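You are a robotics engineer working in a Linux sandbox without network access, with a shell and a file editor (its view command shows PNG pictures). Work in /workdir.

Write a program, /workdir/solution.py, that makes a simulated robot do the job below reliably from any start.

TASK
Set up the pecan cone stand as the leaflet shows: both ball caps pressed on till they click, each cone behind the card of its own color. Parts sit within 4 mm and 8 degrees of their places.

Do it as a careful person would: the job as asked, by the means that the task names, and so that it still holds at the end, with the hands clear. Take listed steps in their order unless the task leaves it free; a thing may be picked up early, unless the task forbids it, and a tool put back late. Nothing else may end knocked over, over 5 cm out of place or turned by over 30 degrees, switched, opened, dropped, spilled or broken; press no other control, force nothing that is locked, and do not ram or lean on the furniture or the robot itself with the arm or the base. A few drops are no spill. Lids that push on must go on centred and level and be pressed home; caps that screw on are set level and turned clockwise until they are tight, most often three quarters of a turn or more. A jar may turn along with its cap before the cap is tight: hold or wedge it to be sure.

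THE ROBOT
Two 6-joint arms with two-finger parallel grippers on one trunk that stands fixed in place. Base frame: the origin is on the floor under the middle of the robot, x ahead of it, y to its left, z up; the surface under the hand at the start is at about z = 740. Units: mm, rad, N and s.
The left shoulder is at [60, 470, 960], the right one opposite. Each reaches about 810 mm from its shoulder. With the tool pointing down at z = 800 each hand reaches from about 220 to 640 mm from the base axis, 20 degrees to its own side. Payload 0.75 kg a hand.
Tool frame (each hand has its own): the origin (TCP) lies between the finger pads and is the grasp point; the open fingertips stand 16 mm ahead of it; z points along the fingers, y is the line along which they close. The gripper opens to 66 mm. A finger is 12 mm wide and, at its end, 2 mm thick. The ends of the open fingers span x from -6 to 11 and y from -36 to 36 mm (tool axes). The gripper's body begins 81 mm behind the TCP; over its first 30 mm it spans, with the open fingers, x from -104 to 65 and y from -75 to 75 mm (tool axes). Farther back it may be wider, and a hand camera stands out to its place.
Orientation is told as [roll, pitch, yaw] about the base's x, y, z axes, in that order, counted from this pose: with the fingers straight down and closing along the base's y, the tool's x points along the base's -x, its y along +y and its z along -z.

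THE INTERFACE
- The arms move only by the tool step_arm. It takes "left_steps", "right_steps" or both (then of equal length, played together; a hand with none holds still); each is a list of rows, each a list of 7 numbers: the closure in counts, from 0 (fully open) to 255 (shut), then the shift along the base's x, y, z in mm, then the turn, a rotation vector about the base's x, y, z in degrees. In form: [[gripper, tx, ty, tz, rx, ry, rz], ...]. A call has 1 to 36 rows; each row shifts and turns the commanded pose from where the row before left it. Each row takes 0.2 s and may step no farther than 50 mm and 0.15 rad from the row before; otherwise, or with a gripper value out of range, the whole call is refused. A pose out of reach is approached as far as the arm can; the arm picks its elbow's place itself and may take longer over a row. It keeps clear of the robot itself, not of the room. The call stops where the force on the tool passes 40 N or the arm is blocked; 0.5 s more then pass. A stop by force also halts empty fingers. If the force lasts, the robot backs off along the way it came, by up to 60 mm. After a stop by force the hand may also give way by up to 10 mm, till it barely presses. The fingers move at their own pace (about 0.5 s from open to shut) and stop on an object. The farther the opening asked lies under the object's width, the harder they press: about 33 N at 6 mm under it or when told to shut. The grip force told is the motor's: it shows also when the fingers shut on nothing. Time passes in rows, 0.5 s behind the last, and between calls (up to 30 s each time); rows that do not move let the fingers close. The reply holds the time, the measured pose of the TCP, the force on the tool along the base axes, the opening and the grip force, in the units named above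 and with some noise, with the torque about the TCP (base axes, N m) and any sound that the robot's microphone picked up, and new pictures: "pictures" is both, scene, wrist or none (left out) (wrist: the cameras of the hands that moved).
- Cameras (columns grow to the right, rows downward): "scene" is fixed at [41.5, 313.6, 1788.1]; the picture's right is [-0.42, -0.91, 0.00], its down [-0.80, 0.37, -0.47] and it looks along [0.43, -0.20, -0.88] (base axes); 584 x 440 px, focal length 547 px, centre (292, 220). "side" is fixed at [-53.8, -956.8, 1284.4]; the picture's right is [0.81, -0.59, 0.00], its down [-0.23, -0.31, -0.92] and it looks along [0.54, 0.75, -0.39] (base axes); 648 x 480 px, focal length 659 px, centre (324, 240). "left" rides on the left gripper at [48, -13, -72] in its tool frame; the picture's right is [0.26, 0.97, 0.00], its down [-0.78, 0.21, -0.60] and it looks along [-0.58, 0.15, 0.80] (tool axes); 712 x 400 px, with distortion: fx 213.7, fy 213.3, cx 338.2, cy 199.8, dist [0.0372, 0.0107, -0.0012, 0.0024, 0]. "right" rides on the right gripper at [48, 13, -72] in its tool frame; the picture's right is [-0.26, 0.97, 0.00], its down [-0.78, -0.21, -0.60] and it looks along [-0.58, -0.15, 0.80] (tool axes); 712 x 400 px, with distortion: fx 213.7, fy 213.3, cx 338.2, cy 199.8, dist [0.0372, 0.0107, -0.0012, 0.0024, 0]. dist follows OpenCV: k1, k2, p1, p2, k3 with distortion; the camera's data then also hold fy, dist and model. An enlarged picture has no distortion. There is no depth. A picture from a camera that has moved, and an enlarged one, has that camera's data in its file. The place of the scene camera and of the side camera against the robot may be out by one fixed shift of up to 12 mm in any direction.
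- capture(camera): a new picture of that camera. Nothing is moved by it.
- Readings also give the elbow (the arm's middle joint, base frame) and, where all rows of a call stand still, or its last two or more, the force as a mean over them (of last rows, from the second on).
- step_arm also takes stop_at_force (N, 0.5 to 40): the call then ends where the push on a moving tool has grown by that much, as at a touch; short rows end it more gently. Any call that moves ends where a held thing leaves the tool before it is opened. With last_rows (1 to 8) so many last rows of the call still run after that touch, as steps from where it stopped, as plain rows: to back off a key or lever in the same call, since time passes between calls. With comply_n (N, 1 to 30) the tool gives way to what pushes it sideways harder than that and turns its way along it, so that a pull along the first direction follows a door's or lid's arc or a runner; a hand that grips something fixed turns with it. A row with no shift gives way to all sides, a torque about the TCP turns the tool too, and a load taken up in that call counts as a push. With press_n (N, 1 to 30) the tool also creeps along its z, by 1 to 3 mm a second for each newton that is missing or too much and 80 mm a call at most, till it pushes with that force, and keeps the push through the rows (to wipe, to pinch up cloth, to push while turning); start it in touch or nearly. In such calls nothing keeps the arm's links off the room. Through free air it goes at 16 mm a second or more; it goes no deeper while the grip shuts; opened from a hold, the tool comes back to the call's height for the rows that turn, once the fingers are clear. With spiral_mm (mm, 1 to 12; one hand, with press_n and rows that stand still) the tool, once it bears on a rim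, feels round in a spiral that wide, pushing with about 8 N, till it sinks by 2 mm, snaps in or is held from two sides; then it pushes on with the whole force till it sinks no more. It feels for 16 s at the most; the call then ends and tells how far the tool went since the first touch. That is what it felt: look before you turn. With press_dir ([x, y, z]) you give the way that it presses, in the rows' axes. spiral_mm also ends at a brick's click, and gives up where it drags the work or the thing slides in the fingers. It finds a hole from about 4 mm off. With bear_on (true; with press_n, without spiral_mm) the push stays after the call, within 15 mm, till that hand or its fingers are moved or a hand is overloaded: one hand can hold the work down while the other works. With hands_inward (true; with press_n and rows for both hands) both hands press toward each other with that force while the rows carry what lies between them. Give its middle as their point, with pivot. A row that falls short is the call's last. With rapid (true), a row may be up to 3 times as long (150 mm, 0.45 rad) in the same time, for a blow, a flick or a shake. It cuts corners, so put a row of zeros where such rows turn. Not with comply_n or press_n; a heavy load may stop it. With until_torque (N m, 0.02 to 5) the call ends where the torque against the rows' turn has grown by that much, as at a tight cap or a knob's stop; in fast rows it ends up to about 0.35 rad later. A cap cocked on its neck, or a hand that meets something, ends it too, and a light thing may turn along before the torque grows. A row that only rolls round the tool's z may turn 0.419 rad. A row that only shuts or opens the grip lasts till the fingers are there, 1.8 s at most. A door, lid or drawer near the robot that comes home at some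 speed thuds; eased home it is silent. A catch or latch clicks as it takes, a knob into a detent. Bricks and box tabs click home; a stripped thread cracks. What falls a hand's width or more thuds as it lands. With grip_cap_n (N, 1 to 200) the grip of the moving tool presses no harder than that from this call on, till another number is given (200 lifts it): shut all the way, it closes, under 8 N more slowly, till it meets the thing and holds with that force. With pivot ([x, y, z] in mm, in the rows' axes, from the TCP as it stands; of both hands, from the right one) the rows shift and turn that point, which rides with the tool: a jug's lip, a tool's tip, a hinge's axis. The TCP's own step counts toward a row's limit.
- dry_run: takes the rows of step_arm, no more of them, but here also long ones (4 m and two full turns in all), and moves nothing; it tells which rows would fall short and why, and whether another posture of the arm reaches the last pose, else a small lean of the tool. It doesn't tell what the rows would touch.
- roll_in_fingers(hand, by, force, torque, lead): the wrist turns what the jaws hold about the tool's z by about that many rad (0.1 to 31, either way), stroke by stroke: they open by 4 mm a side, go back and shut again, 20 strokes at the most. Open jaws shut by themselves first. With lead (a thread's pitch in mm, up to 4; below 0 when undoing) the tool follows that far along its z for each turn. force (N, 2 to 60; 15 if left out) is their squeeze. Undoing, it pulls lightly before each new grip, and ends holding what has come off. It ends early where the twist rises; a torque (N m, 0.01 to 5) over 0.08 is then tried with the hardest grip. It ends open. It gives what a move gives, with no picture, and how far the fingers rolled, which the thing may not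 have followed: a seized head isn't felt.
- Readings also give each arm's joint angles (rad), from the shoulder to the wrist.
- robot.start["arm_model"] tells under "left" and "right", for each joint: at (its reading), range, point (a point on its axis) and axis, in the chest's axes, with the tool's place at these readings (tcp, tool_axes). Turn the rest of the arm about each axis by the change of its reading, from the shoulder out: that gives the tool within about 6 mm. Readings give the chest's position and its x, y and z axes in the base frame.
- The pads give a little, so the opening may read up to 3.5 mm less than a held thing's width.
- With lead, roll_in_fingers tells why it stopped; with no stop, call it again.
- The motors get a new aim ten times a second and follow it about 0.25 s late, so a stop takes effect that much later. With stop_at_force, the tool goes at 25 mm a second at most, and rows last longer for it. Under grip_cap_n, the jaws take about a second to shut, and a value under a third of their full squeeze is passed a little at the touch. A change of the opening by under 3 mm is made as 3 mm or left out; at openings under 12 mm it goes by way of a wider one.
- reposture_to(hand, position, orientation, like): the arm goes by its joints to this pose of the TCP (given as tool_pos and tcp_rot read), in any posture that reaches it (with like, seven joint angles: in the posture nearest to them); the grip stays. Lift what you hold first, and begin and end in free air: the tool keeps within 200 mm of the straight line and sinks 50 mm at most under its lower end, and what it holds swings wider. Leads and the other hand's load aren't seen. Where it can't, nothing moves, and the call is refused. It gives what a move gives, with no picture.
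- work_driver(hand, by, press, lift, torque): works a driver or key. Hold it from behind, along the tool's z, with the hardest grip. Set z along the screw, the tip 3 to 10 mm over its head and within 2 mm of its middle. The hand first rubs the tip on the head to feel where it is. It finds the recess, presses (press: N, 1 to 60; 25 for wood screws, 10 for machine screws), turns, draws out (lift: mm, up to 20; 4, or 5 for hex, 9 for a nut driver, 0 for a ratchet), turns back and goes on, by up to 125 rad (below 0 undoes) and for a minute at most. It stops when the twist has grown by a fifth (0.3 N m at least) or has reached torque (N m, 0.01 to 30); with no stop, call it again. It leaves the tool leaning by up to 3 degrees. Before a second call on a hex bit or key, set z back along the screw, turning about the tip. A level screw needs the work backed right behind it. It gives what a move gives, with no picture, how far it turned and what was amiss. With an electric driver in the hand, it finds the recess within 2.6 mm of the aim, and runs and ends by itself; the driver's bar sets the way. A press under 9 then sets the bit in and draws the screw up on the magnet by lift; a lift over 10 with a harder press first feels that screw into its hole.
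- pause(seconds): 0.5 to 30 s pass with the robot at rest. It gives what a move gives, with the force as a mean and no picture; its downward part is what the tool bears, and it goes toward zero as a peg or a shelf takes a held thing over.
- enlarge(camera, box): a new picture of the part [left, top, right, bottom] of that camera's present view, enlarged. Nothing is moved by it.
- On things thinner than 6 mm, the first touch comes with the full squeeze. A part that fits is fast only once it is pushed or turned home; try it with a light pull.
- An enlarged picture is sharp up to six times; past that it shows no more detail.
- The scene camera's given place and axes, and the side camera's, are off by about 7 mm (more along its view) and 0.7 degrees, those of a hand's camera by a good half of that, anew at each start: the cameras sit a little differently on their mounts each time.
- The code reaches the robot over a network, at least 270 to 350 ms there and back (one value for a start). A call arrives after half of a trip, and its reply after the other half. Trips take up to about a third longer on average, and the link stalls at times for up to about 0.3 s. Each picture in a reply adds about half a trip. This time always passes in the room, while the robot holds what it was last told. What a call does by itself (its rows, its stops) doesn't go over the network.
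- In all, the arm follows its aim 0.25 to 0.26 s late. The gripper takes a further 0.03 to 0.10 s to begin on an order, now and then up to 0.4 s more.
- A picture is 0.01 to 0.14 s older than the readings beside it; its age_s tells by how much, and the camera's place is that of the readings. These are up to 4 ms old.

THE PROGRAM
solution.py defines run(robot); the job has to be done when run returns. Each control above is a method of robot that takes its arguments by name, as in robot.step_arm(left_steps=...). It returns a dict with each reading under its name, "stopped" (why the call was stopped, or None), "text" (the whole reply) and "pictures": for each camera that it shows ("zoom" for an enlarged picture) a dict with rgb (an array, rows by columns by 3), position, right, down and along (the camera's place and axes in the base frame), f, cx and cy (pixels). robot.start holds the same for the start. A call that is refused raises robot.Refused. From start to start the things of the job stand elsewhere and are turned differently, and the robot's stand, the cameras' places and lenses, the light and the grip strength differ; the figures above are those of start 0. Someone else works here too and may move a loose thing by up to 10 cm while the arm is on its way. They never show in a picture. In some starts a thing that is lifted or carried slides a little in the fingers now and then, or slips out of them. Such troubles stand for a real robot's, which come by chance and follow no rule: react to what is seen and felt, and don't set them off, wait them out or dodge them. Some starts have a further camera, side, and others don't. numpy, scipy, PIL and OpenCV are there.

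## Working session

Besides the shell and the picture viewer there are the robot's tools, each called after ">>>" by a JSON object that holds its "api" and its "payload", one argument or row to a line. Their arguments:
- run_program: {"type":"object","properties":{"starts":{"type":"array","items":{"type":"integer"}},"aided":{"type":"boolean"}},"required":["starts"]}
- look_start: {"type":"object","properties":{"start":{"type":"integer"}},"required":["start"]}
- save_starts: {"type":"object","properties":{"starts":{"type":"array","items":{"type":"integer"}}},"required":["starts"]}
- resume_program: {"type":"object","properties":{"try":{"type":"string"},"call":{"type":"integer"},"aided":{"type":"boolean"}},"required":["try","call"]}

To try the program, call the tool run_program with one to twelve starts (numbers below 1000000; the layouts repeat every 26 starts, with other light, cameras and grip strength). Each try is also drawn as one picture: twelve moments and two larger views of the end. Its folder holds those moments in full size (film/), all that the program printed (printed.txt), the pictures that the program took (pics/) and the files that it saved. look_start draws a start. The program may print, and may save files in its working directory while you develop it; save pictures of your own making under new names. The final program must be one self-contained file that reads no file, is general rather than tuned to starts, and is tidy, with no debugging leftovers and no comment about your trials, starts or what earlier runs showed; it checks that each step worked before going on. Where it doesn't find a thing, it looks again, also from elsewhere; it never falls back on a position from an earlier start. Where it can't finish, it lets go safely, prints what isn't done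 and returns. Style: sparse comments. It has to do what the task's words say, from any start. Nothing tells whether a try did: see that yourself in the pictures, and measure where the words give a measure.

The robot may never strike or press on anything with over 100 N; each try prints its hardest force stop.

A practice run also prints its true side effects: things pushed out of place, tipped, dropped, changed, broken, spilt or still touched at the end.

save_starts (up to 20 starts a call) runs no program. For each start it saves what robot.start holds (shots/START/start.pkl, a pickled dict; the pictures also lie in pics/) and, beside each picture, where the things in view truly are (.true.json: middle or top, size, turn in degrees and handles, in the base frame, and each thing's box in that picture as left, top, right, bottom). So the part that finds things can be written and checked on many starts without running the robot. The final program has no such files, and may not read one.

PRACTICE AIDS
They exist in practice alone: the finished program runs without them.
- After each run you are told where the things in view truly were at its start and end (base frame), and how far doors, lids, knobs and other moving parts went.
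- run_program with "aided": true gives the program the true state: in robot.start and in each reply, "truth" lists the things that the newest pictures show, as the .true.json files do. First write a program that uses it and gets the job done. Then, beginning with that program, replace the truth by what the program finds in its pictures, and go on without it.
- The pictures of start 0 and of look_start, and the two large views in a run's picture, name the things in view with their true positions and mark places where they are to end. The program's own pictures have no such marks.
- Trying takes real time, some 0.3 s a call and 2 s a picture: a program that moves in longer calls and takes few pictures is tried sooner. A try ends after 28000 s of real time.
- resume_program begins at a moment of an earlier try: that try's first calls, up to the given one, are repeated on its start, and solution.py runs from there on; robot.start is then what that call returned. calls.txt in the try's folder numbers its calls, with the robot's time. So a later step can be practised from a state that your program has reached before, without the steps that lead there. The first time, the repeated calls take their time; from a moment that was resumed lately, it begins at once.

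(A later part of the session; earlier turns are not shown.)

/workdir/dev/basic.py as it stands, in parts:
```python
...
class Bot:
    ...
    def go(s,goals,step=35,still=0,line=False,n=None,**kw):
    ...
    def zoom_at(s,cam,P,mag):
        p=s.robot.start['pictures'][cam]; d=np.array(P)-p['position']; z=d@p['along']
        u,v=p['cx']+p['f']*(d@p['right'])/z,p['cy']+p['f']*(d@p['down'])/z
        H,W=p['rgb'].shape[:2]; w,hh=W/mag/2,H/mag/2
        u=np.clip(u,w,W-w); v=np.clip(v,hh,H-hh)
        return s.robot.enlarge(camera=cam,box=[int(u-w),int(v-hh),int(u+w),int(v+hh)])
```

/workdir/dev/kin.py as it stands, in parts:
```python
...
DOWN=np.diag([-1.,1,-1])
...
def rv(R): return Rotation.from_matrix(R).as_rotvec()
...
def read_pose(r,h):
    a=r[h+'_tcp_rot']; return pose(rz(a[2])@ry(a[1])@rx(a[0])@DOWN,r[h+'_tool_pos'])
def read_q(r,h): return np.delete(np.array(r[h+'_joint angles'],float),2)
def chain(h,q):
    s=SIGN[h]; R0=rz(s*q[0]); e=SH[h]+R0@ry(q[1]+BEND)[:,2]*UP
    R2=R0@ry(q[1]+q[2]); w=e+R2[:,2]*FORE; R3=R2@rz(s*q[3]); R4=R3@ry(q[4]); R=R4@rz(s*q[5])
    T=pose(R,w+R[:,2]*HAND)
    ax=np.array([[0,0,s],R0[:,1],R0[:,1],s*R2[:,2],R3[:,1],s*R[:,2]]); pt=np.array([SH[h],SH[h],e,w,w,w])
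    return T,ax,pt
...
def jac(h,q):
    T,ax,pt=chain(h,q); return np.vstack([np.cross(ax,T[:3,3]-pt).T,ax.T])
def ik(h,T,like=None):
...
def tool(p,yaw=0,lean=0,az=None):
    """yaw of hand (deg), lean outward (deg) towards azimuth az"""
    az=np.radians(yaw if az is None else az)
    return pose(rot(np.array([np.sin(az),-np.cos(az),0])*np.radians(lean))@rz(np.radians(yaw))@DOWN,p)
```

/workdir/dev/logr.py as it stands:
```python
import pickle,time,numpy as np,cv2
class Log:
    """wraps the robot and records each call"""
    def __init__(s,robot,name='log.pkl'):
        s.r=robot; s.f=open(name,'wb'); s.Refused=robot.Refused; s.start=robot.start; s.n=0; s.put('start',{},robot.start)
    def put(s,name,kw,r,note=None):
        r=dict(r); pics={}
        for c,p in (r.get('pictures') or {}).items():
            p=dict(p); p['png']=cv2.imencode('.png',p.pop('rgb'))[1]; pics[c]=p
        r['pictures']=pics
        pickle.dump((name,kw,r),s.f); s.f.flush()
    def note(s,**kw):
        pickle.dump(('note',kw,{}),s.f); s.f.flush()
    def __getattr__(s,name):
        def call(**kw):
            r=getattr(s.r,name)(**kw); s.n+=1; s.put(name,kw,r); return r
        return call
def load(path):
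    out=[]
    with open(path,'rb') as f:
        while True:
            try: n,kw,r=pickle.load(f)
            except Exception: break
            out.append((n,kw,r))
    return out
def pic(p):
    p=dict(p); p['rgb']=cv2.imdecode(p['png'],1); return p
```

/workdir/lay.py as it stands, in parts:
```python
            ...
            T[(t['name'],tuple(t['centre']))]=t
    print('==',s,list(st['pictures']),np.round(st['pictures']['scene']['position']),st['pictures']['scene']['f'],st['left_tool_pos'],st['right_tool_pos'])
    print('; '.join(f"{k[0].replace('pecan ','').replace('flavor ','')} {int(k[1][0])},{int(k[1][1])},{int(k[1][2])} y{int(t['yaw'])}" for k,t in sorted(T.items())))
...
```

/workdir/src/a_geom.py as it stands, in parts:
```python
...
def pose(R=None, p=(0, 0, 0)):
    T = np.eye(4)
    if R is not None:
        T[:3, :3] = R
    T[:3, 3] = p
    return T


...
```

View /tmp/a.png

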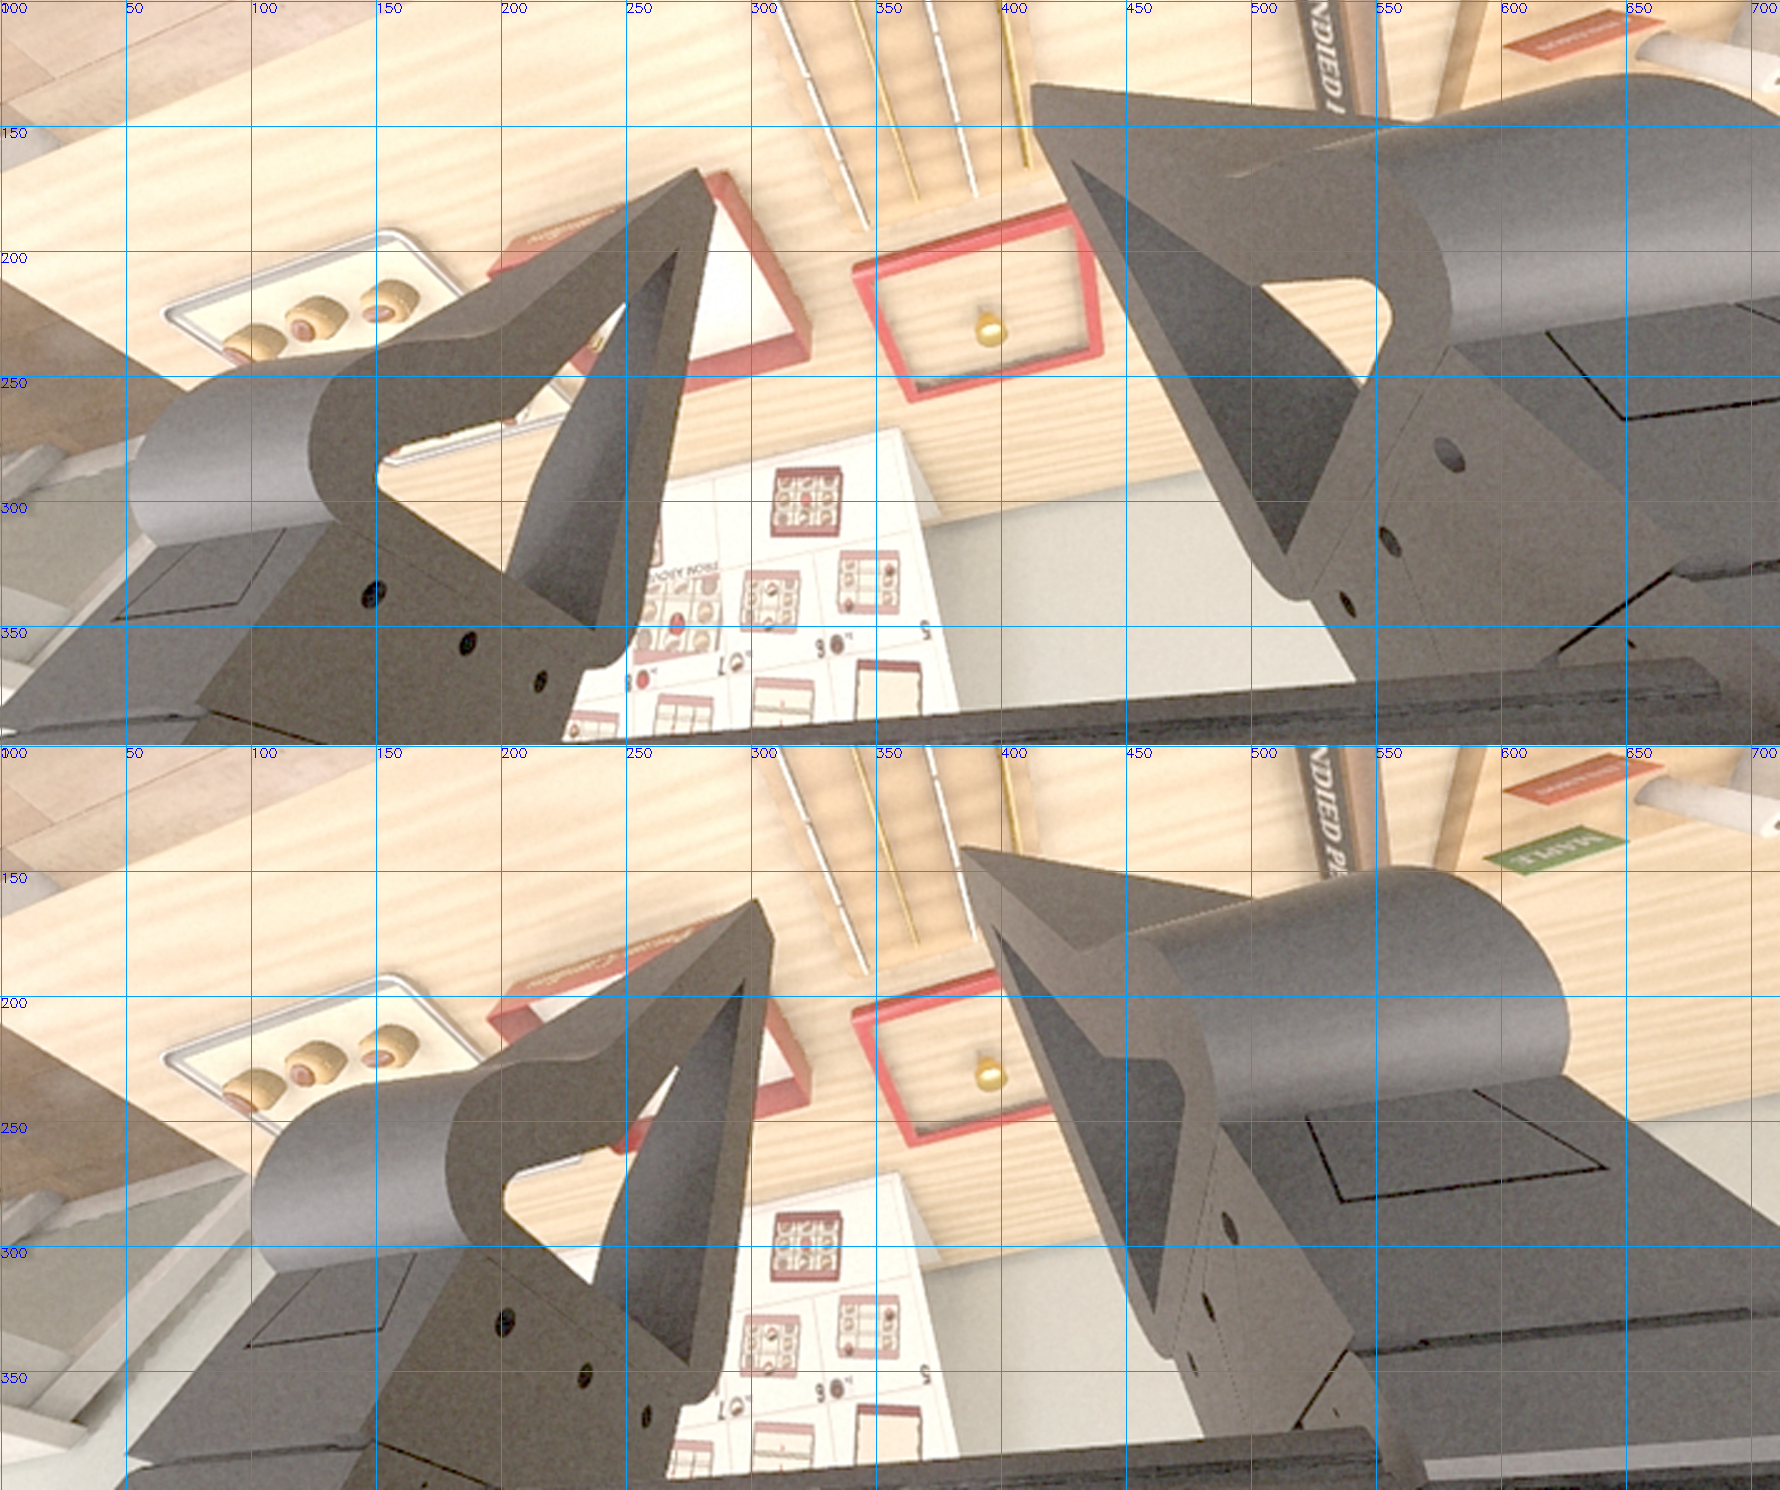

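```bash
cd /workdir; cat > /tmp/tri.py <<'E'
import sys; sys.path.insert(0,'dev')
from logr import *; from kin import *
from scipy.optimize import least_squares
np.set_printoptions(precision=2,suppress=True,linewidth=160)
L=load('runs/007_start0/log.pkl')
p=L[5][2]['pictures']['zoom']; print(p['f'],p['cx'],p['cy'])
T=read_pose(L[2][2],'right'); C=pose(np.column_stack([p[k] for k in('right','down','along')]),p['position']); M=inv(T)@C; print(M)
N=None
pts={'tip+x':[(697,168),(757,150),(1032,84),(960,96)],'tip-x':[(716,207),(774,190),(1033,130),N],
'root-x':[(637,630),(718,632),N,N],'knuckle in':[(342,520),(470,495),(1450,345),(1217,375)],'knuckle out':[(157,547),(276,524),N,(1563,325)],
'h1':[(373,594),(505,573),(1450,455),(1230,478)],'h2':[(467,643),(585,625),(1390,541),(1209,556)],'h3':[(540,681),(646,667),(1347,604),(1193,615)],
'apex':[(678,249),(744,228),(1073,160),(995,178)],'wcorner':[(595,630),(688,614),(1285,554),(1155,566)],
'rootcorner':[(583,670),(680,655),(1310,600),(1175,608)],'bend in':[(497,330),(597,306),(1238,176),(1080,203)],'bend win':[(512,417),(610,395),(1258,284),(1100,305)],
'foot+x':[(198,710),(368,692),(1672,568),(1353,590)],'ktop in':[(309,455),(446,422),(1452,290),(1214,335)],'ktop out':[(128,487),(250,455),N,(1568,280)]}
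op=[(-1,65.9),(-1,40.1),(1,65.9),(1,40.1)]
def res(x):
    Mc=pose(rot(x[3:6])@M[:3,:3],M[:3,3]+x[:3]); r=[x[:3]/[.1,5,.1],x[3:6]/[.02,.0005,.02]]
    for i,(k,o) in enumerate(pts.items()):
        P=x[6+3*i:9+3*i]
        for (s,w),uv in zip(op,o):
            if uv is None: continue
            Q=(np.array([P[0],s*(P[1]+w/2),P[2]])-Mc[:3,3])@Mc[:3,:3]
            r.append(np.array([p['cx'],p['cy']])+p['f']*Q[:2]/Q[2]-np.array([uv[0]/2.5,100+uv[1]/2.5]))
    return np.concatenate(r)
x=least_squares(res,np.r_[np.zeros(6),np.tile([0,0,-20.],len(pts))],loss='soft_l1').x
print(x[:3],np.degrees(x[3:6]),np.std(res(x)))
for i,k in enumerate(pts): print(k,x[6+3*i:9+3*i])
E
python3 /tmp/tri.py
```

```text
220.1 346.0 198.0Traceback (most recent call last):
  File "/tmp/tri.py", line 7, in <module>
    T=read_pose(L[2][2],'right'); C=pose(np.column_stack([p[k] for k in('right','down','along')]),p['position']); M=inv(T)@C; print(M)
  File "/workdir/dev/kin.py", line 19, in read_pose
    a=r[h+'_tcp_rot']; return pose(rz(a[2])@ry(a[1])@rx(a[0])@DOWN,r[h+'_tool_pos'])
      ~^^^^^^^^^^^^^^
KeyError: 'right_tcp_rot'
```

```bash
cd /workdir; sed -i "s/T=read_pose(L\[2\]\[2\],'right')/T=read_pose([l for l in L[:5] if 'right_tcp_rot' in l[2]][-1][2],'right')/" /tmp/tri.py; python3 /tmp/tri.py; python3 - <<'E'
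import sys; sys.path.insert(0,'dev')
from logr import *; from kin import *
import pickle
np.set_printoptions(precision=3,suppress=True,linewidth=160)
L=load('runs/007_start0/log.pkl'); print(L[5][2].keys(), {k:v for k,v in L[5][2]['pictures']['zoom'].items() if k!='png'})
for s in (0,1,2):
    st=pickle.load(open(f'shots/{s}/start.pkl','rb'))
    for h in ('left','right'):
        p=st['pictures'][h]; C=pose(np.column_stack([p[k] for k in('right','down','along')]),p['position']); M=inv(read_pose(st,h))@C
        print(s,h,M[:3].ravel(),p['f'],p['fy'],p['cx'],p['cy'],p['dist'],p['rgb'].shape)
E
```

```text
220.1 346.0 198.0
[[ -0.26  -0.78  -0.58  47.8 ]
 [  0.97  -0.21  -0.15  12.81]
 [  0.    -0.6    0.8  -72.2 ]
 [  0.     0.     0.     1.  ]]
[-0.  -0.2 -0. ] [-0.11 -0.   -0.54] 2.3766001723790073
tip+x [ 4.99  0.15 25.85]
tip-x [-3.9  -0.44 24.47]
root-x [-36.39  10.94 -41.17]
knuckle in [ 15.15   7.65 -49.17]
knuckle out [ 15.09  26.72 -49.08]
h1 [  8.36   7.62 -52.26]
h2 [ -3.52   7.61 -52.11]
h3 [-15.39   7.48 -52.11]
apex [-1.88  2.21  8.08]
wcorner [-21.27   7.25 -45.36]
rootcorner [-22.17   7.63 -49.22]
bend in [ 15.09   5.9  -27.85]
bend win [  7.91   5.46 -34.6 ]
foot+x [ 14.39   7.52 -61.41]
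ktop in [ 19.1    7.29 -48.24]
ktop out [ 19.71  27.19 -46.57]
dict_keys(['stopped', 'text', '1.03 times; it has an f, cx and cy of its own', 'pictures']) {'position': array([ 302.9, -676.4, 1083. ]), 'right': array([0.259, 0.966, 0.011]), 'down': array([ 0.788, -0.218,  0.576]), 'along': array([ 0.558, -0.141, -0.818]), 'f': 220.1, 'cx': 346.0, 'cy': 198.0, 'age_s': 0.023}
0 left [  0.254  -0.776  -0.577  48.049   0.967   0.204   0.152 -11.786  -0.     -0.596   0.803 -71.422] 213.7 213.3 338.2 199.8 [ 0.037  0.011 -0.001  0.002  0.   ] (400, 712, 3)
0 right [ -0.257  -0.775  -0.577  47.801   0.967  -0.206  -0.153  12.765  -0.     -0.597   0.802 -72.225] 213.7 213.3 338.2 199.8 [ 0.037  0.011 -0.001  0.002  0.   ] (400, 712, 3)
1 left [  0.256  -0.776  -0.577  48.584   0.967   0.205   0.153 -13.685  -0.001  -0.597   0.802 -71.158] 213.7 213.3 338.2 199.8 [ 0.037  0.011 -0.001  0.002  0.   ] (400, 712, 3)
1 right [ -0.256  -0.775  -0.578  48.799   0.967  -0.206  -0.152  12.326  -0.001  -0.597   0.802 -72.317] 213.7 213.3 338.2 199.8 [ 0.037  0.011 -0.001  0.002  0.   ] (400, 712, 3)
2 left [  0.257  -0.776  -0.576  47.714   0.966   0.206   0.153 -13.595  -0.     -0.596   0.803 -71.471] 213.7 213.3 338.2 199.8 [ 0.037  0.011 -0.001  0.002  0.   ] (400, 712, 3)
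2 right [ -0.255  -0.776  -0.577  48.157   0.967  -0.204  -0.153  12.571   0.001  -0.597   0.802 -72.278] 213.7 213.3 338.2 199.8 [ 0.037  0.011 -0.001  0.002  0.   ] (400, 712, 3)
```

```bash
cd /workdir
cat > solution.py <<'E'
import sys,time; sys.path.insert(0,'/workdir/dev')
import numpy as np
from kin import *
from logr import Log
from basic import Bot
def rpy(R):
    M=R@DOWN.T
    return [float(np.arctan2(M[2,1],M[2,2])),float(-np.arcsin(M[2,0])),float(np.arctan2(M[1,0],M[0,0]))]
def run(robot):
    t0=time.time()
    robot=Log(robot); b=Bot(robot)
    park={'left':tool((300,400,1080),-15),'right':tool((300,-470,1080),0)}
    for h in park:
        b.last=robot.reposture_to(hand=h,position=[float(v) for v in park[h][:3,3]],orientation=rpy(park[h][:3,:3])); b.cmd[h]=park[h].copy()
        robot.note(cmd={h:park[h]})
    cams=robot.start['pictures']
    for c in ('scene','side'):
        if c in cams:
            robot.capture(camera=c)
            for P in ((480,300,750),(450,30,750),(540,-260,750)):
                p=cams[c]; d=np.linalg.norm(np.array(P)-p['position'])
                b.zoom_at(c,P,max(1,p['rgb'].shape[1]*d/p['f']/560))
    for g in (0,200):
        b.grip={'left':g,'right':g}; b.go(park,still=5)
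        for h in park: robot.enlarge(camera=h,box=[60,60,652,392])
    b.grip={'left':0,'right':0}
    V=[((420,-300,960),0,0,0),((430,-250,960),90,0,0),((430,-250,960),-70,0,0),((450,-120,960),-30,30,50),((330,-120,950),50,0,0),((400,-80,950),50,35,50),((300,-100,940),140,20,50),((330,-330,980),20,35,30)]
    for h,s in (('right',1),('left',-1)):
        for p,yaw,lean,az in V:
            p=(p[0],p[1] if s>0 else 80-p[1],p[2])
            b.go({h:tool(p,s*yaw,lean,s*az)},still=2)
            robot.enlarge(camera=h,box=[119,0,593,266])
        b.go({h:park[h]})
    rng=np.random.default_rng(int(time.time()))
    for i in range(14):
        G={}
        for h,s in (('right',1),('left',-1)):
            while True:
                T=tool((rng.uniform(280,600),-s*rng.uniform(200,420),rng.uniform(960,1050)),s*rng.uniform(-40,100),rng.uniform(-10,65),s*rng.uniform(-20,60))
                q=ik(h,T)
                if q is not None and q[4]>0.4 and q[2]>0.75 and abs(q[3])<1.5 and abs(q[5])<2.4 and q[1]>-0.7 and q[4]<1.9 and -s*(T[1,3]-200*T[1,2])<480: break
            G[h]=T
        b.go(G,still=2)
    print('wall',time.time()-t0,'sim',b.last['time_s'],list(cams))
E
```

```text
(no output)
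```

>>> {"api": "run_program", "payload": {
  "starts": [27,29,30,33,36,38]
}}

```text
start 27: the program ran to its end; ended at 158 s after 64 calls; force stops 0; side effects: none; picture: runs/009_start27/film.png
truly, at the start (base frame, mm): stand base middle [558.0, 71.0, 748.0], turned -90.0 degrees; end board middle [506.0, -129.0, 812.0], turned -90.0 degrees; cone shelf middle [290.0, 131.0, 745.0], turned -91.0 degrees; sign post middle [548.0, -229.0, 788.0], turned -90.0 degrees; end board middle [506.0, -179.0, 812.0], turned -90.0 degrees; cone shelf middle [400.0, 61.0, 745.0], turned -88.0 degrees; sign post middle [464.0, -230.0, 788.0], turned -90.0 degrees; sign board middle [754.0, -259.0, 762.0], turned -35.0 degrees; red pecan cone middle [405.0, 255.0, 753.0], turned -90.0 degrees; red pecan cone middle [565.0, 331.0, 753.0], turned -90.0 degrees; red flavor card middle [510.0, -293.0, 766.0], turned -90.0 degrees; green pecan cone middle [405.0, 331.0, 753.0], turned -90.0 degrees; green pecan cone middle [565.0, 407.0, 753.0], turned -90.0 degrees; green flavor card middle [558.0, -293.0, 766.0], turned -90.0 degrees; blue pecan cone middle [405.0, 407.0, 753.0], turned -90.0 degrees; blue pecan cone middle [565.0, 255.0, 753.0], turned -90.0 degrees
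truly, at the end (base frame, mm): stand base middle [558.0, 71.0, 748.0], turned -90.0 degrees; end board middle [506.0, -129.0, 812.0], turned -90.0 degrees; cone shelf middle [290.0, 131.0, 745.0], turned -91.0 degrees; sign post middle [548.0, -229.0, 788.0], turned -90.0 degrees; end board middle [506.0, -179.0, 812.0], turned -90.0 degrees; cone shelf middle [400.0, 61.0, 745.0], turned -88.0 degrees; sign post middle [464.0, -230.0, 788.0], turned -90.0 degrees; sign board middle [754.0, -259.0, 762.0], turned -35.0 degrees; red pecan cone middle [405.0, 255.0, 753.0], turned -90.0 degrees; red pecan cone middle [565.0, 331.0, 753.0], turned -90.0 degrees; red flavor card middle [510.0, -293.0, 766.0], turned -90.0 degrees; green pecan cone middle [405.0, 331.0, 753.0], turned -90.0 degrees; green pecan cone middle [565.0, 407.0, 753.0], turned -90.0 degrees; green flavor card middle [558.0, -293.0, 766.0], turned -90.0 degrees; blue pecan cone middle [405.0, 407.0, 753.0], turned -90.0 degrees; blue pecan cone middle [565.0, 255.0, 753.0], turned -90.0 degrees
wall 119.05454850196838 sim 157.7 ['scene', 'right', 'left', 'side']

start 29: the program ran to its end; ended at 150 s after 64 calls; force stops 0; side effects: none; picture: runs/009_start29/film.png
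truly, at the start (base frame, mm): stand base middle [582.0, -6.0, 748.0], turned -179.0 degrees; end board middle [470.0, -158.0, 812.0], turned -95.0 degrees; cone shelf middle [309.0, 26.0, 745.0], turned -85.0 degrees; sign post middle [502.0, -262.0, 788.0], turned -95.0 degrees; end board middle [465.0, -208.0, 812.0], turned -95.0 degrees; cone shelf middle [397.0, 28.0, 745.0], turned -88.0 degrees; sign post middle [419.0, -254.0, 788.0], turned -95.0 degrees; sign board middle [698.0, -206.0, 762.0], turned -168.0 degrees; red pecan cone middle [405.0, 255.0, 753.0], turned -90.0 degrees; red pecan cone middle [565.0, 331.0, 753.0], turned -90.0 degrees; red flavor card middle [459.0, -322.0, 766.0], turned -95.0 degrees; green pecan cone middle [405.0, 331.0, 753.0], turned -90.0 degrees; green pecan cone middle [565.0, 407.0, 753.0], turned -90.0 degrees; green flavor card middle [506.0, -327.0, 766.0], turned -95.0 degrees; blue pecan cone middle [405.0, 407.0, 753.0], turned -90.0 degrees; blue pecan cone middle [565.0, 255.0, 753.0], turned -90.0 degrees
truly, at the end (base frame, mm): stand base middle [582.0, -6.0, 748.0], turned -179.0 degrees; end board middle [470.0, -158.0, 812.0], turned -95.0 degrees; cone shelf middle [309.0, 26.0, 745.0], turned -85.0 degrees; sign post middle [502.0, -262.0, 788.0], turned -95.0 degrees; end board middle [465.0, -208.0, 812.0], turned -95.0 degrees; cone shelf middle [397.0, 28.0, 745.0], turned -88.0 degrees; sign post middle [419.0, -254.0, 788.0], turned -95.0 degrees; sign board middle [698.0, -206.0, 762.0], turned -168.0 degrees; red pecan cone middle [405.0, 255.0, 753.0], turned -90.0 degrees; red pecan cone middle [565.0, 331.0, 753.0], turned -90.0 degrees; red flavor card middle [459.0, -322.0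, 766.0], turned -95.0 degrees; green pecan cone middle [405.0, 331.0, 753.0], turned -90.0 degrees; green pecan cone middle [565.0, 407.0, 753.0], turned -90.0 degrees; green flavor card middle [506.0, -327.0, 766.0], turned -95.0 degrees; blue pecan cone middle [405.0, 407.0, 753.0], turned -90.0 degrees; blue pecan cone middle [565.0, 255.0, 753.0], turned -90.0 degrees
wall 115.49827170372009 sim 149.7 ['scene', 'right', 'left', 'side']

start 30: the program ran to its end; ended at 157 s after 64 calls; force stops 0; side effects: none; picture: runs/009_start30/film.png
truly, at the start (base frame, mm): stand base middle [618.0, 105.0, 748.0], turned 82.0 degrees; end board middle [525.0, -98.0, 812.0], turned -90.0 degrees; cone shelf middle [357.0, 64.0, 745.0], turned -91.0 degrees; sign post middle [567.0, -198.0, 788.0], turned -90.0 degrees; end board middle [525.0, -148.0, 812.0], turned -90.0 degrees; cone shelf middle [447.0, 73.0, 745.0], turned -92.0 degrees; sign post middle [483.0, -198.0, 788.0], turned -90.0 degrees; sign board middle [741.0, -195.0, 762.0], turned 68.0 degrees; red pecan cone middle [455.0, 305.0, 753.0], turned -90.0 degrees; red pecan cone middle [615.0, 381.0, 753.0], turned -90.0 degrees; red flavor card middle [529.0, -262.0, 766.0], turned -90.0 degrees; green pecan cone middle [455.0, 381.0, 753.0], turned -90.0 degrees; green pecan cone middle [615.0, 457.0, 753.0], turned -90.0 degrees; green flavor card middle [577.0, -262.0, 766.0], turned -90.0 degrees; blue pecan cone middle [455.0, 457.0, 753.0], turned -90.0 degrees; blue pecan cone middle [615.0, 305.0, 753.0], turned -90.0 degrees
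truly, at the end (base frame, mm): stand base middle [618.0, 105.0, 748.0], turned 82.0 degrees; end board middle [525.0, -98.0, 812.0], turned -90.0 degrees; cone shelf middle [357.0, 64.0, 745.0], turned -91.0 degrees; sign post middle [567.0, -198.0, 788.0], turned -90.0 degrees; end board middle [525.0, -148.0, 812.0], turned -90.0 degrees; cone shelf middle [447.0, 73.0, 745.0], turned -92.0 degrees; sign post middle [483.0, -198.0, 788.0], turned -90.0 degrees; sign board middle [741.0, -195.0, 762.0], turned 68.0 degrees; red pecan cone middle [455.0, 305.0, 753.0], turned -90.0 degrees; red pecan cone middle [615.0, 381.0, 753.0], turned -90.0 degrees; red flavor card middle [529.0, -262.0, 766.0], turned -90.0 degrees; green pecan cone middle [455.0, 381.0, 753.0], turned -90.0 degrees; green pecan cone middle [615.0, 457.0, 753.0], turned -90.0 degrees; green flavor card middle [577.0, -262.0, 766.0], turned -90.0 degrees; blue pecan cone middle [455.0, 457.0, 753.0], turned -90.0 degrees; blue pecan cone middle [615.0, 305.0, 753.0], turned -90.0 degrees
wall 116.37430381774902 sim 157.3 ['scene', 'right', 'left', 'side']

start 33: the program ran to its end; ended at 164 s after 64 calls; force stops 0; side effects: none; picture: runs/009_start33/film.png
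truly, at the start (base frame, mm): stand base middle [581.0, 83.0, 748.0], turned 87.0 degrees; end board middle [455.0, -154.0, 812.0], turned -78.0 degrees; cone shelf middle [298.0, 25.0, 745.0], turned -95.0 degrees; sign post middle [517.0, -243.0, 788.0], turned -78.0 degrees; end board middle [465.0, -203.0, 812.0], turned -78.0 degrees; cone shelf middle [429.0, 32.0, 745.0], turned -89.0 degrees; sign post middle [435.0, -261.0, 788.0], turned -78.0 degrees; sign board middle [650.0, -251.0, 762.0], turned -87.0 degrees; red pecan cone middle [405.0, 255.0, 753.0], turned -90.0 degrees; red pecan cone middle [565.0, 331.0, 753.0], turned -90.0 degrees; red flavor card middle [494.0, -314.0, 766.0], turned -78.0 degrees; green pecan cone middle [405.0, 331.0, 753.0], turned -90.0 degrees; green pecan cone middle [565.0, 407.0, 753.0], turned -90.0 degrees; green flavor card middle [541.0, -303.0, 766.0], turned -78.0 degrees; blue pecan cone middle [405.0, 407.0, 753.0], turned -90.0 degrees; blue pecan cone middle [565.0, 255.0, 753.0], turned -90.0 degrees
truly, at the end (base frame, mm): stand base middle [581.0, 83.0, 748.0], turned 87.0 degrees; end board middle [455.0, -154.0, 812.0], turned -78.0 degrees; cone shelf middle [298.0, 25.0, 745.0], turned -95.0 degrees; sign post middle [517.0, -243.0, 788.0], turned -78.0 degrees; end board middle [465.0, -203.0, 812.0], turned -78.0 degrees; cone shelf middle [429.0, 32.0, 745.0], turned -89.0 degrees; sign post middle [435.0, -261.0, 788.0], turned -78.0 degrees; sign board middle [650.0, -251.0, 762.0], turned -87.0 degrees; red pecan cone middle [405.0, 255.0, 753.0], turned -90.0 degrees; red pecan cone middle [565.0, 331.0, 753.0], turned -90.0 degrees; red flavor card middle [494.0, -314.0, 766.0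], turned -78.0 degrees; green pecan cone middle [405.0, 331.0, 753.0], turned -90.0 degrees; green pecan cone middle [565.0, 407.0, 753.0], turned -90.0 degrees; green flavor card middle [541.0, -303.0, 766.0], turned -78.0 degrees; blue pecan cone middle [405.0, 407.0, 753.0], turned -90.0 degrees; blue pecan cone middle [565.0, 255.0, 753.0], turned -90.0 degrees
wall 126.38671374320984 sim 164.2 ['scene', 'right', 'left', 'side']

start 36: the program ran to its end; ended at 162 s after 64 calls; force stops 0; side effects: none; picture: runs/009_start36/film.png
truly, at the start (base frame, mm): stand base middle [569.0, 64.0, 748.0], turned -95.0 degrees; end board middle [475.0, -148.0, 812.0], turned -90.0 degrees; cone shelf middle [313.0, 33.0, 745.0], turned -90.0 degrees; sign post middle [517.0, -248.0, 788.0], turned -90.0 degrees; end board middle [475.0, -198.0, 812.0], turned -90.0 degrees; cone shelf middle [420.0, 36.0, 745.0], turned -88.0 degrees; sign post middle [433.0, -248.0, 788.0], turned -90.0 degrees; sign board middle [675.0, -232.0, 762.0], turned -43.0 degrees; red pecan cone middle [405.0, 255.0, 753.0], turned -90.0 degrees; red pecan cone middle [565.0, 331.0, 753.0], turned -90.0 degrees; red flavor card middle [479.0, -312.0, 766.0], turned -90.0 degrees; green pecan cone middle [405.0, 331.0, 753.0], turned -90.0 degrees; green pecan cone middle [565.0, 407.0, 753.0], turned -90.0 degrees; green flavor card middle [527.0, -312.0, 766.0], turned -90.0 degrees; blue pecan cone middle [405.0, 407.0, 753.0], turned -90.0 degrees; blue pecan cone middle [565.0, 255.0, 753.0], turned -90.0 degrees
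truly, at the end (base frame, mm): stand base middle [569.0, 64.0, 748.0], turned -95.0 degrees; end board middle [475.0, -148.0, 812.0], turned -90.0 degrees; cone shelf middle [313.0, 33.0, 745.0], turned -90.0 degrees; sign post middle [517.0, -248.0, 788.0], turned -90.0 degrees; end board middle [475.0, -198.0, 812.0], turned -90.0 degrees; cone shelf middle [420.0, 36.0, 745.0], turned -88.0 degrees; sign post middle [433.0, -248.0, 788.0], turned -90.0 degrees; sign board middle [675.0, -232.0, 762.0], turned -43.0 degrees; red pecan cone middle [405.0, 255.0, 753.0], turned -90.0 degrees; red pecan cone middle [565.0, 331.0, 753.0], turned -90.0 degrees; red flavor card middle [479.0, -312.0, 766.0], turned -90.0 degrees; green pecan cone middle [405.0, 331.0, 753.0], turned -90.0 degrees; green pecan cone middle [565.0, 407.0, 753.0], turned -90.0 degrees; green flavor card middle [527.0, -312.0, 766.0], turned -90.0 degrees; blue pecan cone middle [405.0, 407.0, 753.0], turned -90.0 degrees; blue pecan cone middle [565.0, 255.0, 753.0], turned -90.0 degrees
wall 119.10372591018677 sim 161.4 ['scene', 'right', 'left', 'side']

start 38: the program ran to its end; ended at 154 s after 64 calls; force stops 0; side effects: none; picture: runs/009_start38/film.png
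truly, at the start (base frame, mm): stand base middle [530.0, 69.0, 748.0], turned -93.0 degrees; end board middle [425.0, -132.0, 812.0], turned -86.0 degrees; cone shelf middle [245.0, -21.0, 745.0], turned -89.0 degrees; sign post middle [475.0, -229.0, 788.0], turned -86.0 degrees; end board middle [429.0, -182.0, 812.0], turned -86.0 degrees; cone shelf middle [345.0, 66.0, 745.0], turned -97.0 degrees; sign post middle [391.0, -235.0, 788.0], turned -86.0 degrees; sign board middle [663.0, -242.0, 762.0], turned 100.0 degrees; red pecan cone middle [355.0, 255.0, 753.0], turned -90.0 degrees; red pecan cone middle [515.0, 331.0, 753.0], turned -90.0 degrees; red flavor card middle [442.0, -295.0, 766.0], turned -86.0 degrees; green pecan cone middle [355.0, 331.0, 753.0], turned -90.0 degrees; green pecan cone middle [515.0, 407.0, 753.0], turned -90.0 degrees; green flavor card middle [489.0, -292.0, 766.0], turned -86.0 degrees; blue pecan cone middle [355.0, 407.0, 753.0], turned -90.0 degrees; blue pecan cone middle [515.0, 255.0, 753.0], turned -90.0 degrees
truly, at the end (base frame, mm): stand base middle [530.0, 69.0, 748.0], turned -93.0 degrees; end board middle [425.0, -132.0, 812.0], turned -86.0 degrees; cone shelf middle [245.0, -21.0, 745.0], turned -89.0 degrees; sign post middle [475.0, -229.0, 788.0], turned -86.0 degrees; end board middle [429.0, -182.0, 812.0], turned -86.0 degrees; cone shelf middle [345.0, 66.0, 745.0], turned -97.0 degrees; sign post middle [391.0, -235.0, 788.0], turned -86.0 degrees; sign board middle [663.0, -242.0, 762.0], turned 100.0 degrees; red pecan cone middle [355.0, 255.0, 753.0], turned -90.0 degrees; red pecan cone middle [515.0, 331.0, 753.0], turned -90.0 degrees; red flavor card middle [442.0, -295.0, 766.0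], turned -86.0 degrees; green pecan cone middle [355.0, 331.0, 753.0], turned -90.0 degrees; green pecan cone middle [515.0, 407.0, 753.0], turned -90.0 degrees; green flavor card middle [489.0, -292.0, 766.0], turned -86.0 degrees; blue pecan cone middle [355.0, 407.0, 753.0], turned -90.0 degrees; blue pecan cone middle [515.0, 255.0, 753.0], turned -90.0 degrees
wall 115.78299021720886 sim 153.7 ['scene', 'right', 'left', 'side']
```

```bash
cd /workdir; cat > /tmp/stat.py <<'E'
import sys,glob; sys.path.insert(0,'dev')
from logr import *; from kin import *
np.set_printoptions(precision=2,suppress=True,linewidth=200)
rows=[]
for d in sorted(glob.glob('runs/009_*')):
    L=load(d+'/log.pkl'); last=L[0][2]; prev={h:None for h in SH}
    for n,kw,r in L:
        if 'right_tool_pos' in r: last=r; lastn=n
        if n=='note':
            for h,T in kw['cmd'].items():
                q=ik(h,read_pose(last,h),read_q(last,h)); qc=ik(h,T,q)
                if q is None or qc is None: continue
                if prev[h] is not None and abs(qc-prev[h]).max()>1e-6:
                    rows.append((d,h,q,qc,np.where(abs(qc-prev[h])>0.06,np.sign(qc-prev[h]),0)))
                elif prev[h] is None: print(d,h,lastn,(qc-q)*1000,last['text'][-120:].replace('\n','|'))
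                prev[h]=qc
def feats(h,q):
    T,ax,pt=chain(h,q); g=np.array([0,0,-1.])
    e,w=pt[2],pt[3]; R=T[:3,:3]
    F=np.zeros((6,4))
    for j in range(6):
        F[j,0]=ax[j]@np.cross(e-pt[1],g)*(j<=1)
        F[j,1]=ax[j]@np.cross(w-e,g)*(j<=2)
        F[j,2]=ax[j]@np.cross(R[:,2]*200,g)
        F[j,3]=ax[j]@np.cross(R[:,0]*200,g)
    return F/1000
import pickle; pickle.dump(rows,open('/tmp/statrows.pkl','wb'))
for d in sorted(set(r[0] for r in rows)):
  for h in SH:
    out=[]
    for j in range(6):
        S=[r for r in rows if r[0]==d and r[1]==h and r[4][j]!=0]
        A=np.array([np.r_[feats(h,r[2])[j],r[4][j]] for r in S]); b=np.array([(r[3]-r[2])[j]*1000 for r in S])
        keep=abs(A).max(0)>1e-4
        x=np.zeros(5); x[keep]=np.linalg.lstsq(A[:,keep],b,rcond=None)[0]
        out.append(f"{x[keep].round(1)} {np.std(b-A@x):.1f}")
    print(d[-2:],h[0],' | '.join(out))
E
python3 /tmp/stat.py
```

```text
runs/009_start27 left reposture_to [ -4.57 -16.92   1.21  -0.32   3.72  -4.39] 324.1, 1206.8]|chest position: [-0.1, 0.1, 960.1]|chest axes: [[1.0, 0.0001, 0.0], [-0.0001, 1.0, 0.0], [0.0, 0.0, 1.0]]
runs/009_start27 right reposture_to [ -3.62 -18.28   0.4    1.91   3.87  -6.51] 470.0, 1260.9]|chest position: [-0.1, 0.1, 960.1]|chest axes: [[1.0, -0.0001, 0.0], [0.0001, 1.0, 0.0], [0.0, 0.0, 1.0]]
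runs/009_start29 left reposture_to [ -2.73 -18.75   2.39  -0.39   0.36  -2.55] 82.0, -348.9, 1213.0]|chest position: [0.1, -0.0, 959.9]|chest axes: [[1.0, 0.0, 0.0], [0.0, 1.0, 0.0], [0.0, 0.0, 1.0]]
runs/009_start29 right reposture_to [ -2.88 -13.84   0.14  -0.01   3.7   -0.88] 470.0, 1261.1]|chest position: [0.1, -0.0, 959.9]|chest axes: [[1.0, -0.0001, 0.0], [0.0001, 1.0, 0.0], [0.0, 0.0, 1.0]]
runs/009_start30 left reposture_to [ -4.07 -14.98  -0.48  -0.4   -0.53  -2.89] -317.1, 1201.0]|chest position: [0.1, 0.1, 959.9]|chest axes: [[1.0, 0.0001, 0.0], [-0.0001, 1.0, 0.0], [0.0, 0.0, 1.0]]
runs/009_start30 right reposture_to [ -0.83 -12.88   0.03   0.01   3.85   1.17] -469.9, 1260.9]|chest position: [0.1, 0.1, 959.9]|chest axes: [[1.0, -0.0001, 0.0], [0.0001, 1.0, 0.0], [0.0, 0.0, 1.0]]
runs/009_start33 left reposture_to [ -0.59 -17.63   2.13  -0.41   1.51  -7.41] -332.0, 1221.9]|chest position: [0.0, 0.0, 960.0]|chest axes: [[1.0, 0.0001, 0.0], [-0.0001, 1.0, 0.0], [0.0, 0.0, 1.0]]
runs/009_start33 right reposture_to [ -0.47 -15.47   1.38  -2.94  -4.92   3.32] -469.9, 1261.1]|chest position: [0.0, 0.0, 960.0]|chest axes: [[1.0, -0.0001, 0.0], [0.0001, 1.0, 0.0], [0.0, 0.0, 1.0]]
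runs/009_start36 left reposture_to [ -2.59 -16.44   0.79   1.64   3.59  -8.29] 66.9, 1242.0]|chest position: [-0.2, -0.1, 960.0]|chest axes: [[1.0, 0.0001, 0.0], [-0.0001, 1.0, 0.0], [0.0, 0.0, 1.0]]
runs/009_start36 right reposture_to [ -3.27 -15.46   1.35  -0.07  -6.89  -3.27] 6.0, -470.2, 1261.2]|chest position: [-0.2, -0.1, 960.0]|chest axes: [[1.0, 0.0, 0.0], [0.0, 1.0, 0.0], [0.0, 0.0, 1.0]]
runs/009_start38 left reposture_to [ -2.03 -14.61  -1.08   1.74   5.64  -3.73] 332.9, 1223.1]|chest position: [-0.1, 0.1, 959.8]|chest axes: [[1.0, 0.0001, 0.0], [-0.0001, 1.0, 0.0], [0.0, 0.0, 1.0]]
runs/009_start38 right reposture_to [ -7.7  -15.44   0.33   1.78  -5.91 -10.58] 469.9, 1261.2]|chest position: [-0.1, 0.1, 959.8]|chest axes: [[1.0, -0.0001, 0.0], [0.0001, 1.0, 0.0], [0.0, 0.0, 1.0]]
27 l [2.] 2.2 | [-40.1 -27.1  -0.5   6.6  10.8] 4.0 | [-55.2  17.  -25.6   7.5] 4.8 | [-55.7  12.3   3.4] 4.3 | [-14.6 -13.    5.4] 4.1 | [10.8  4.1] 5.3
27 r [1.2] 2.6 | [-63.6 -24.9  -7.7  -4.1  12.8] 3.0 | [-39.2 -23.4 -11.8   6.7] 4.2 | [-12.6   2.8   1.3] 6.2 | [3.4 6.2 3.8] 3.4 | [-25.2   0.1] 5.8
29 l [2.4] 2.7 | [-59.  -26.4   6.1  10.7   9.3] 2.8 | [-29.1 -21.3 -11.7   6.7] 2.9 | [-66.8  31.9   1.9] 3.3 | [-61.5  -4.3   2.6] 3.3 | [-59.5   3.2] 4.4
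29 r [0.6] 2.4 | [-39.5 -23.7  -7.8  12.4  11.3] 2.9 | [-31.2 -34.8  -1.7   9.4] 3.3 | [43.5 -0.8  3.3] 3.1 | [-9.4  1.4  4.9] 4.0 | [-14.2   5.3] 5.1
30 l [4.] 2.7 | [-38.1 -45.9  12.7 -21.8   7.9] 3.2 | [-33.9   1.4  -8.8   6. ] 2.4 | [-64.   -3.    3.8] 5.8 | [-20.4  -0.8   2.7] 3.7 | [46.7  5.2] 5.2
30 r [2.4] 2.2 | [-47.3 -31.3  -0.7  -4.3  10.2] 2.3 | [-30.4 -10.2   2.4   8. ] 2.6 | [-39.1  21.9   2.7] 2.9 | [-0.2 -0.4  4.5] 2.1 | [-7.9  1.6] 3.8
33 l [2.7] 2.1 | [-53.1 -21.8   5.8  19.3  11.5] 2.9 | [-28.2  -3.4   1.1   6.5] 2.4 | [-81.4  13.7   2.4] 3.8 | [-18.9  -3.1   3.2] 3.2 | [-5.1  4.1] 4.4
33 r [2.2] 1.6 | [-48.3 -24.2 -28.3  -6.5  10.2] 4.1 | [-37.7 -24.4 -10.6   7.1] 3.4 | [-45.5  -7.1   1.8] 1.9 | [13.2  3.4  3. ] 3.2 | [57.2  1.9] 3.8
36 l [2.1] 1.8 | [-38.8 -38.6   4.7  -3.7   9.3] 2.4 | [-29.7  -3.3  -2.7   7.7] 3.1 | [-33.2   3.9   2.1] 4.1 | [-52.3  -9.7   3.9] 3.6 | [47.5  4.3] 4.4
36 r [2.4] 2.1 | [-50.  -31.7   5.5 -12.6   9.2] 3.4 | [-36.5 -10.6  -3.4   6.6] 2.7 | [-24.2  -3.4   2.2] 2.9 | [-26.6   2.3   3.3] 2.5 | [8.1 1.4] 3.4
38 l [1.5] 2.6 | [-41.3 -37.5 -50.  -17.9   8.9] 2.1 | [-17.2   9.5  34.9   7. ] 4.6 | [-8.8  1.7  3.5] 4.6 | [-25.7 -11.7   2.7] 4.2 | [-13.1   3.4] 4.5
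38 r [1.3] 2.7 | [-56.9 -18.8  21.   27.2  13.8] 3.4 | [-26.9 -37.1   5.    8.5] 5.6 | [-24.1   9.3   1.7] 4.5 | [-25.5  -9.9   2.5] 4.4 | [-23.2   1. ] 5.7
```

```bash
cd /workdir; cat > /tmp/stat2.py <<'E'
import sys,glob,pickle; sys.path.insert(0,'dev')
from kin import *
np.set_printoptions(precision=2,suppress=True,linewidth=200)
exec(open('/tmp/stat.py').read().split('def feats')[1].join(['def feats','']).split('import pickle')[0])
rows=pickle.load(open('/tmp/statrows.pkl','rb'))
X=np.zeros((6,5))
for j in range(6):
    S=[r for r in rows if r[4][j]!=0]
    A=np.array([np.r_[feats(r[1],r[2])[j],r[4][j]] for r in S]); b=np.array([(r[3]-r[2])[j]*1000 for r in S])
    keep=abs(A).max(0)>1e-4; X[j,keep]=np.linalg.lstsq(A[:,keep],b,rcond=None)[0]; print(j,X[j],np.std(b-A@X[j]))
R=[];C=[]
for r in rows:
    if (r[4]!=0).all():
        e=(r[3]-r[2])*1000-(np.c_[feats(r[1],r[2]),r[4]]*X).sum(1); R.append(e); C.append(jac(r[1],r[2])@e*[.001,.001,.001,1,1,1])
R=np.array(R);C=np.array(C); print(len(R),R.std(0),C.std(0)); print(np.corrcoef(R.T)); print(np.corrcoef(C.T)); print('lag',[np.corrcoef(C[:-2,k],C[2:,k])[0,1].round(2) for k in range(6)])
E
python3 /tmp/stat2.py; python3 - <<'E'
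import sys; sys.path.insert(0,'/workdir/dev')
from logr import *; from kin import *
np.set_printoptions(precision=1,suppress=True,linewidth=200)
L=load('/workdir/runs/008_start0/log.pkl'); q0=None
for n,kw,r in L[8:75]:
    if n=='step_arm':
        T=read_pose(r,'right'); q=ik('right',T)*1000
        if q0 is not None: print(len(kw['right_steps']),np.array(kw['right_steps'])[:,1:].sum(0),q-q0,T[:3,3]-T0[:3,3],rv(T[:3,:3]@T0[:3,:3].T)*1000)
        q0=q;T0=T
E
```

```text
0 [0.   0.   0.   0.   2.09] 2.649105155164677
1 [-47.61 -28.08  -4.63   3.33  10.35] 3.745803184333676
2 [  0.   -33.61 -15.48  -4.87   7.51] 4.029836662177359
3 [  0.     0.   -43.36   5.87   2.5 ] 4.584950486586041
4 [  0.     0.   -17.41  -2.45   3.57] 3.8536655720252275
5 [0.   0.   0.   6.83 2.9 ] 5.24437245573739
107 [2.66 3.84 4.03 4.85 3.99 5.63] [0.75 0.68 1.44 2.84 3.26 3.03]
[[ 1.   -0.09  0.08 -0.63  0.1   0.65]
 [-0.09  1.   -0.39 -0.02  0.15  0.06]
 [ 0.08 -0.39  1.   -0.25 -0.69  0.11]
 [-0.63 -0.02 -0.25  1.    0.06 -0.86]
 [ 0.1   0.15 -0.69  0.06  1.   -0.02]
 [ 0.65  0.06  0.11 -0.86 -0.02  1.  ]]
[[ 1.    0.06 -0.08 -0.    0.06 -0.28]
 [ 0.06  1.    0.04  0.23 -0.08  0.  ]
 [-0.08  0.04  1.    0.08 -0.49  0.09]
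 [-0.    0.23  0.08  1.   -0.14 -0.21]
 [ 0.06 -0.08 -0.49 -0.14  1.   -0.02]
 [-0.28  0.    0.09 -0.21 -0.02  1.  ]]
lag [np.float64(0.04), np.float64(0.02), np.float64(-0.11), np.float64(-0.13), np.float64(-0.15), np.float64(0.02)]
1 [0 0 0 0 0 0] [ 0.4 -0.3  0.6 -1.2 -1.3  1. ] [0.1 0.  0. ] [-1.  -1.  -0.1]
1 [0 0 0 0 0 0] [-0.   0.6 -1.1 -0.   0.4  0. ] [0.2 0.  0. ] [0. 0. 0.]
1 [0 0 0 0 0 0] [-0.2  0.2 -0.7  0.   0.5 -0.2] [ 0.1 -0.1  0.1] [0. 0. 0.]
1 [0 0 0 0 0 0] [-0.   0.3 -0.5 -0.   0.2  0. ] [0.1 0.  0. ] [0. 0. 0.]
1 [0 0 0 0 0 0] [ 0.1  0.3 -0.5 -0.3  0.2  2.3] [0.1 0.  0. ] [-0. -0. -2.]
1 [0 0 0 0 0 0] [-0.   0.3 -0.5 -0.   0.2  0. ] [0.1 0.  0. ] [0. 0. 0.]
1 [0. 0. 0. 0. 0. 0.] [-0.2 -0.7  1.8  0.  -3.1 -0.2] [ 0.1 -0.1 -0.1] [-0. -2. -0.]
1 [ 0.  0. -0.  0.  0.  0.] [-0.   0.3 -0.5 -0.   0.2  0. ] [0.1 0.  0. ] [0. 0. 0.]
1 [0. 0. 0. 0. 0. 0.] [ 0.2  0.8 -1.7 -0.   0.9  0.2] [0.3 0.1 0.1] [0. 0. 0.]
1 [ 0.  0. -0.  0.  0.  0.] [-0.   0.3 -0.5 -0.   0.2  0. ] [0.1 0.  0. ] [0. 0. 0.]
1 [0. 0. 0. 0. 0. 0.] [ 0.   0.1  0.1  0.  -0.3 -0. ] [ 0.   0.  -0.1] [0. 0. 0.]
1 [ 0.  0. -0.  0.  0.  0.] [-0.   0.3 -0.5 -0.   0.2  0. ] [0.1 0.  0. ] [0. 0. 0.]
1 [0. 0. 0. 0. 0. 0.] [0. 0. 0. 0. 0. 0.] [0. 0. 0.] [0. 0. 0.]
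1 [ 0.  0. -0.  0.  0.  0.] [-0.   0.3 -0.5 -0.   0.2  0. ] [0.1 0.  0. ] [0. 0. 0.]
1 [0. 0. 0. 0. 0. 0.] [ 0.   0.1  0.1  0.  -0.3 -0. ] [ 0.   0.  -0.1] [0. 0. 0.]
1 [ 0.  0. -0.  0.  0.  0.] [0. 0. 0. 0. 0. 0.] [0. 0. 0.] [0. 0. 0.]
1 [0. 0. 0. 0. 0. 0.] [-0.   0.4 -0.4  0.  -0.1 -0. ] [ 0.1  0.  -0.1] [0. 0. 0.]
1 [ 0.  0. -0.  0.  0.  0.] [0. 0. 0. 0. 0. 0.] [0. 0. 0.] [0. 0. 0.]
1 [0. 0. 0. 0. 0. 0.] [0. 0. 0. 0. 0. 0.] [0. 0. 0.] [0. 0. 0.]
1 [ 0.  0. -0.  0.  0.  0.] [ 0.   0.1  0.1  0.  -0.3 -0. ] [ 0.   0.  -0.1] [0. 0. 0.]
1 [0. 0. 0. 0. 0. 0.] [-0.   0.3 -0.5 -0.   0.2  0. ] [0.1 0.  0. ] [0. 0. 0.]
1 [ 0.  0. -0.  0.  0.  0.] [ 0.   0.1  0.1  0.  -0.3 -0. ] [ 0.   0.  -0.1] [0. 0. 0.]
1 [ 0 10  0  0  0  0] [17.7  2.3 -0.8 -0.6  0.4 17.8] [-0.1  8.7 -0.9] [2.  2.  0.3]
1 [  0 -10   0   0   0   0] [-19.4   0.4  -0.7   0.4   0.3 -16.4] [ 0.2 -9.6  0. ] [-2.   0.  -3.3]
1 [ 0 10  0  0  0  0] [17.3 -0.1  0.2 -0.  -0.1 14.2] [-0.1  8.6  0. ] [ 2.  -0.   3.3]
1 [  0 -10   0   0   0   0] [-19.1  -0.1  -0.5   1.3   0.7 -15.6] [ 0.1 -9.3  0.2] [-1.   0.  -4.1]
```

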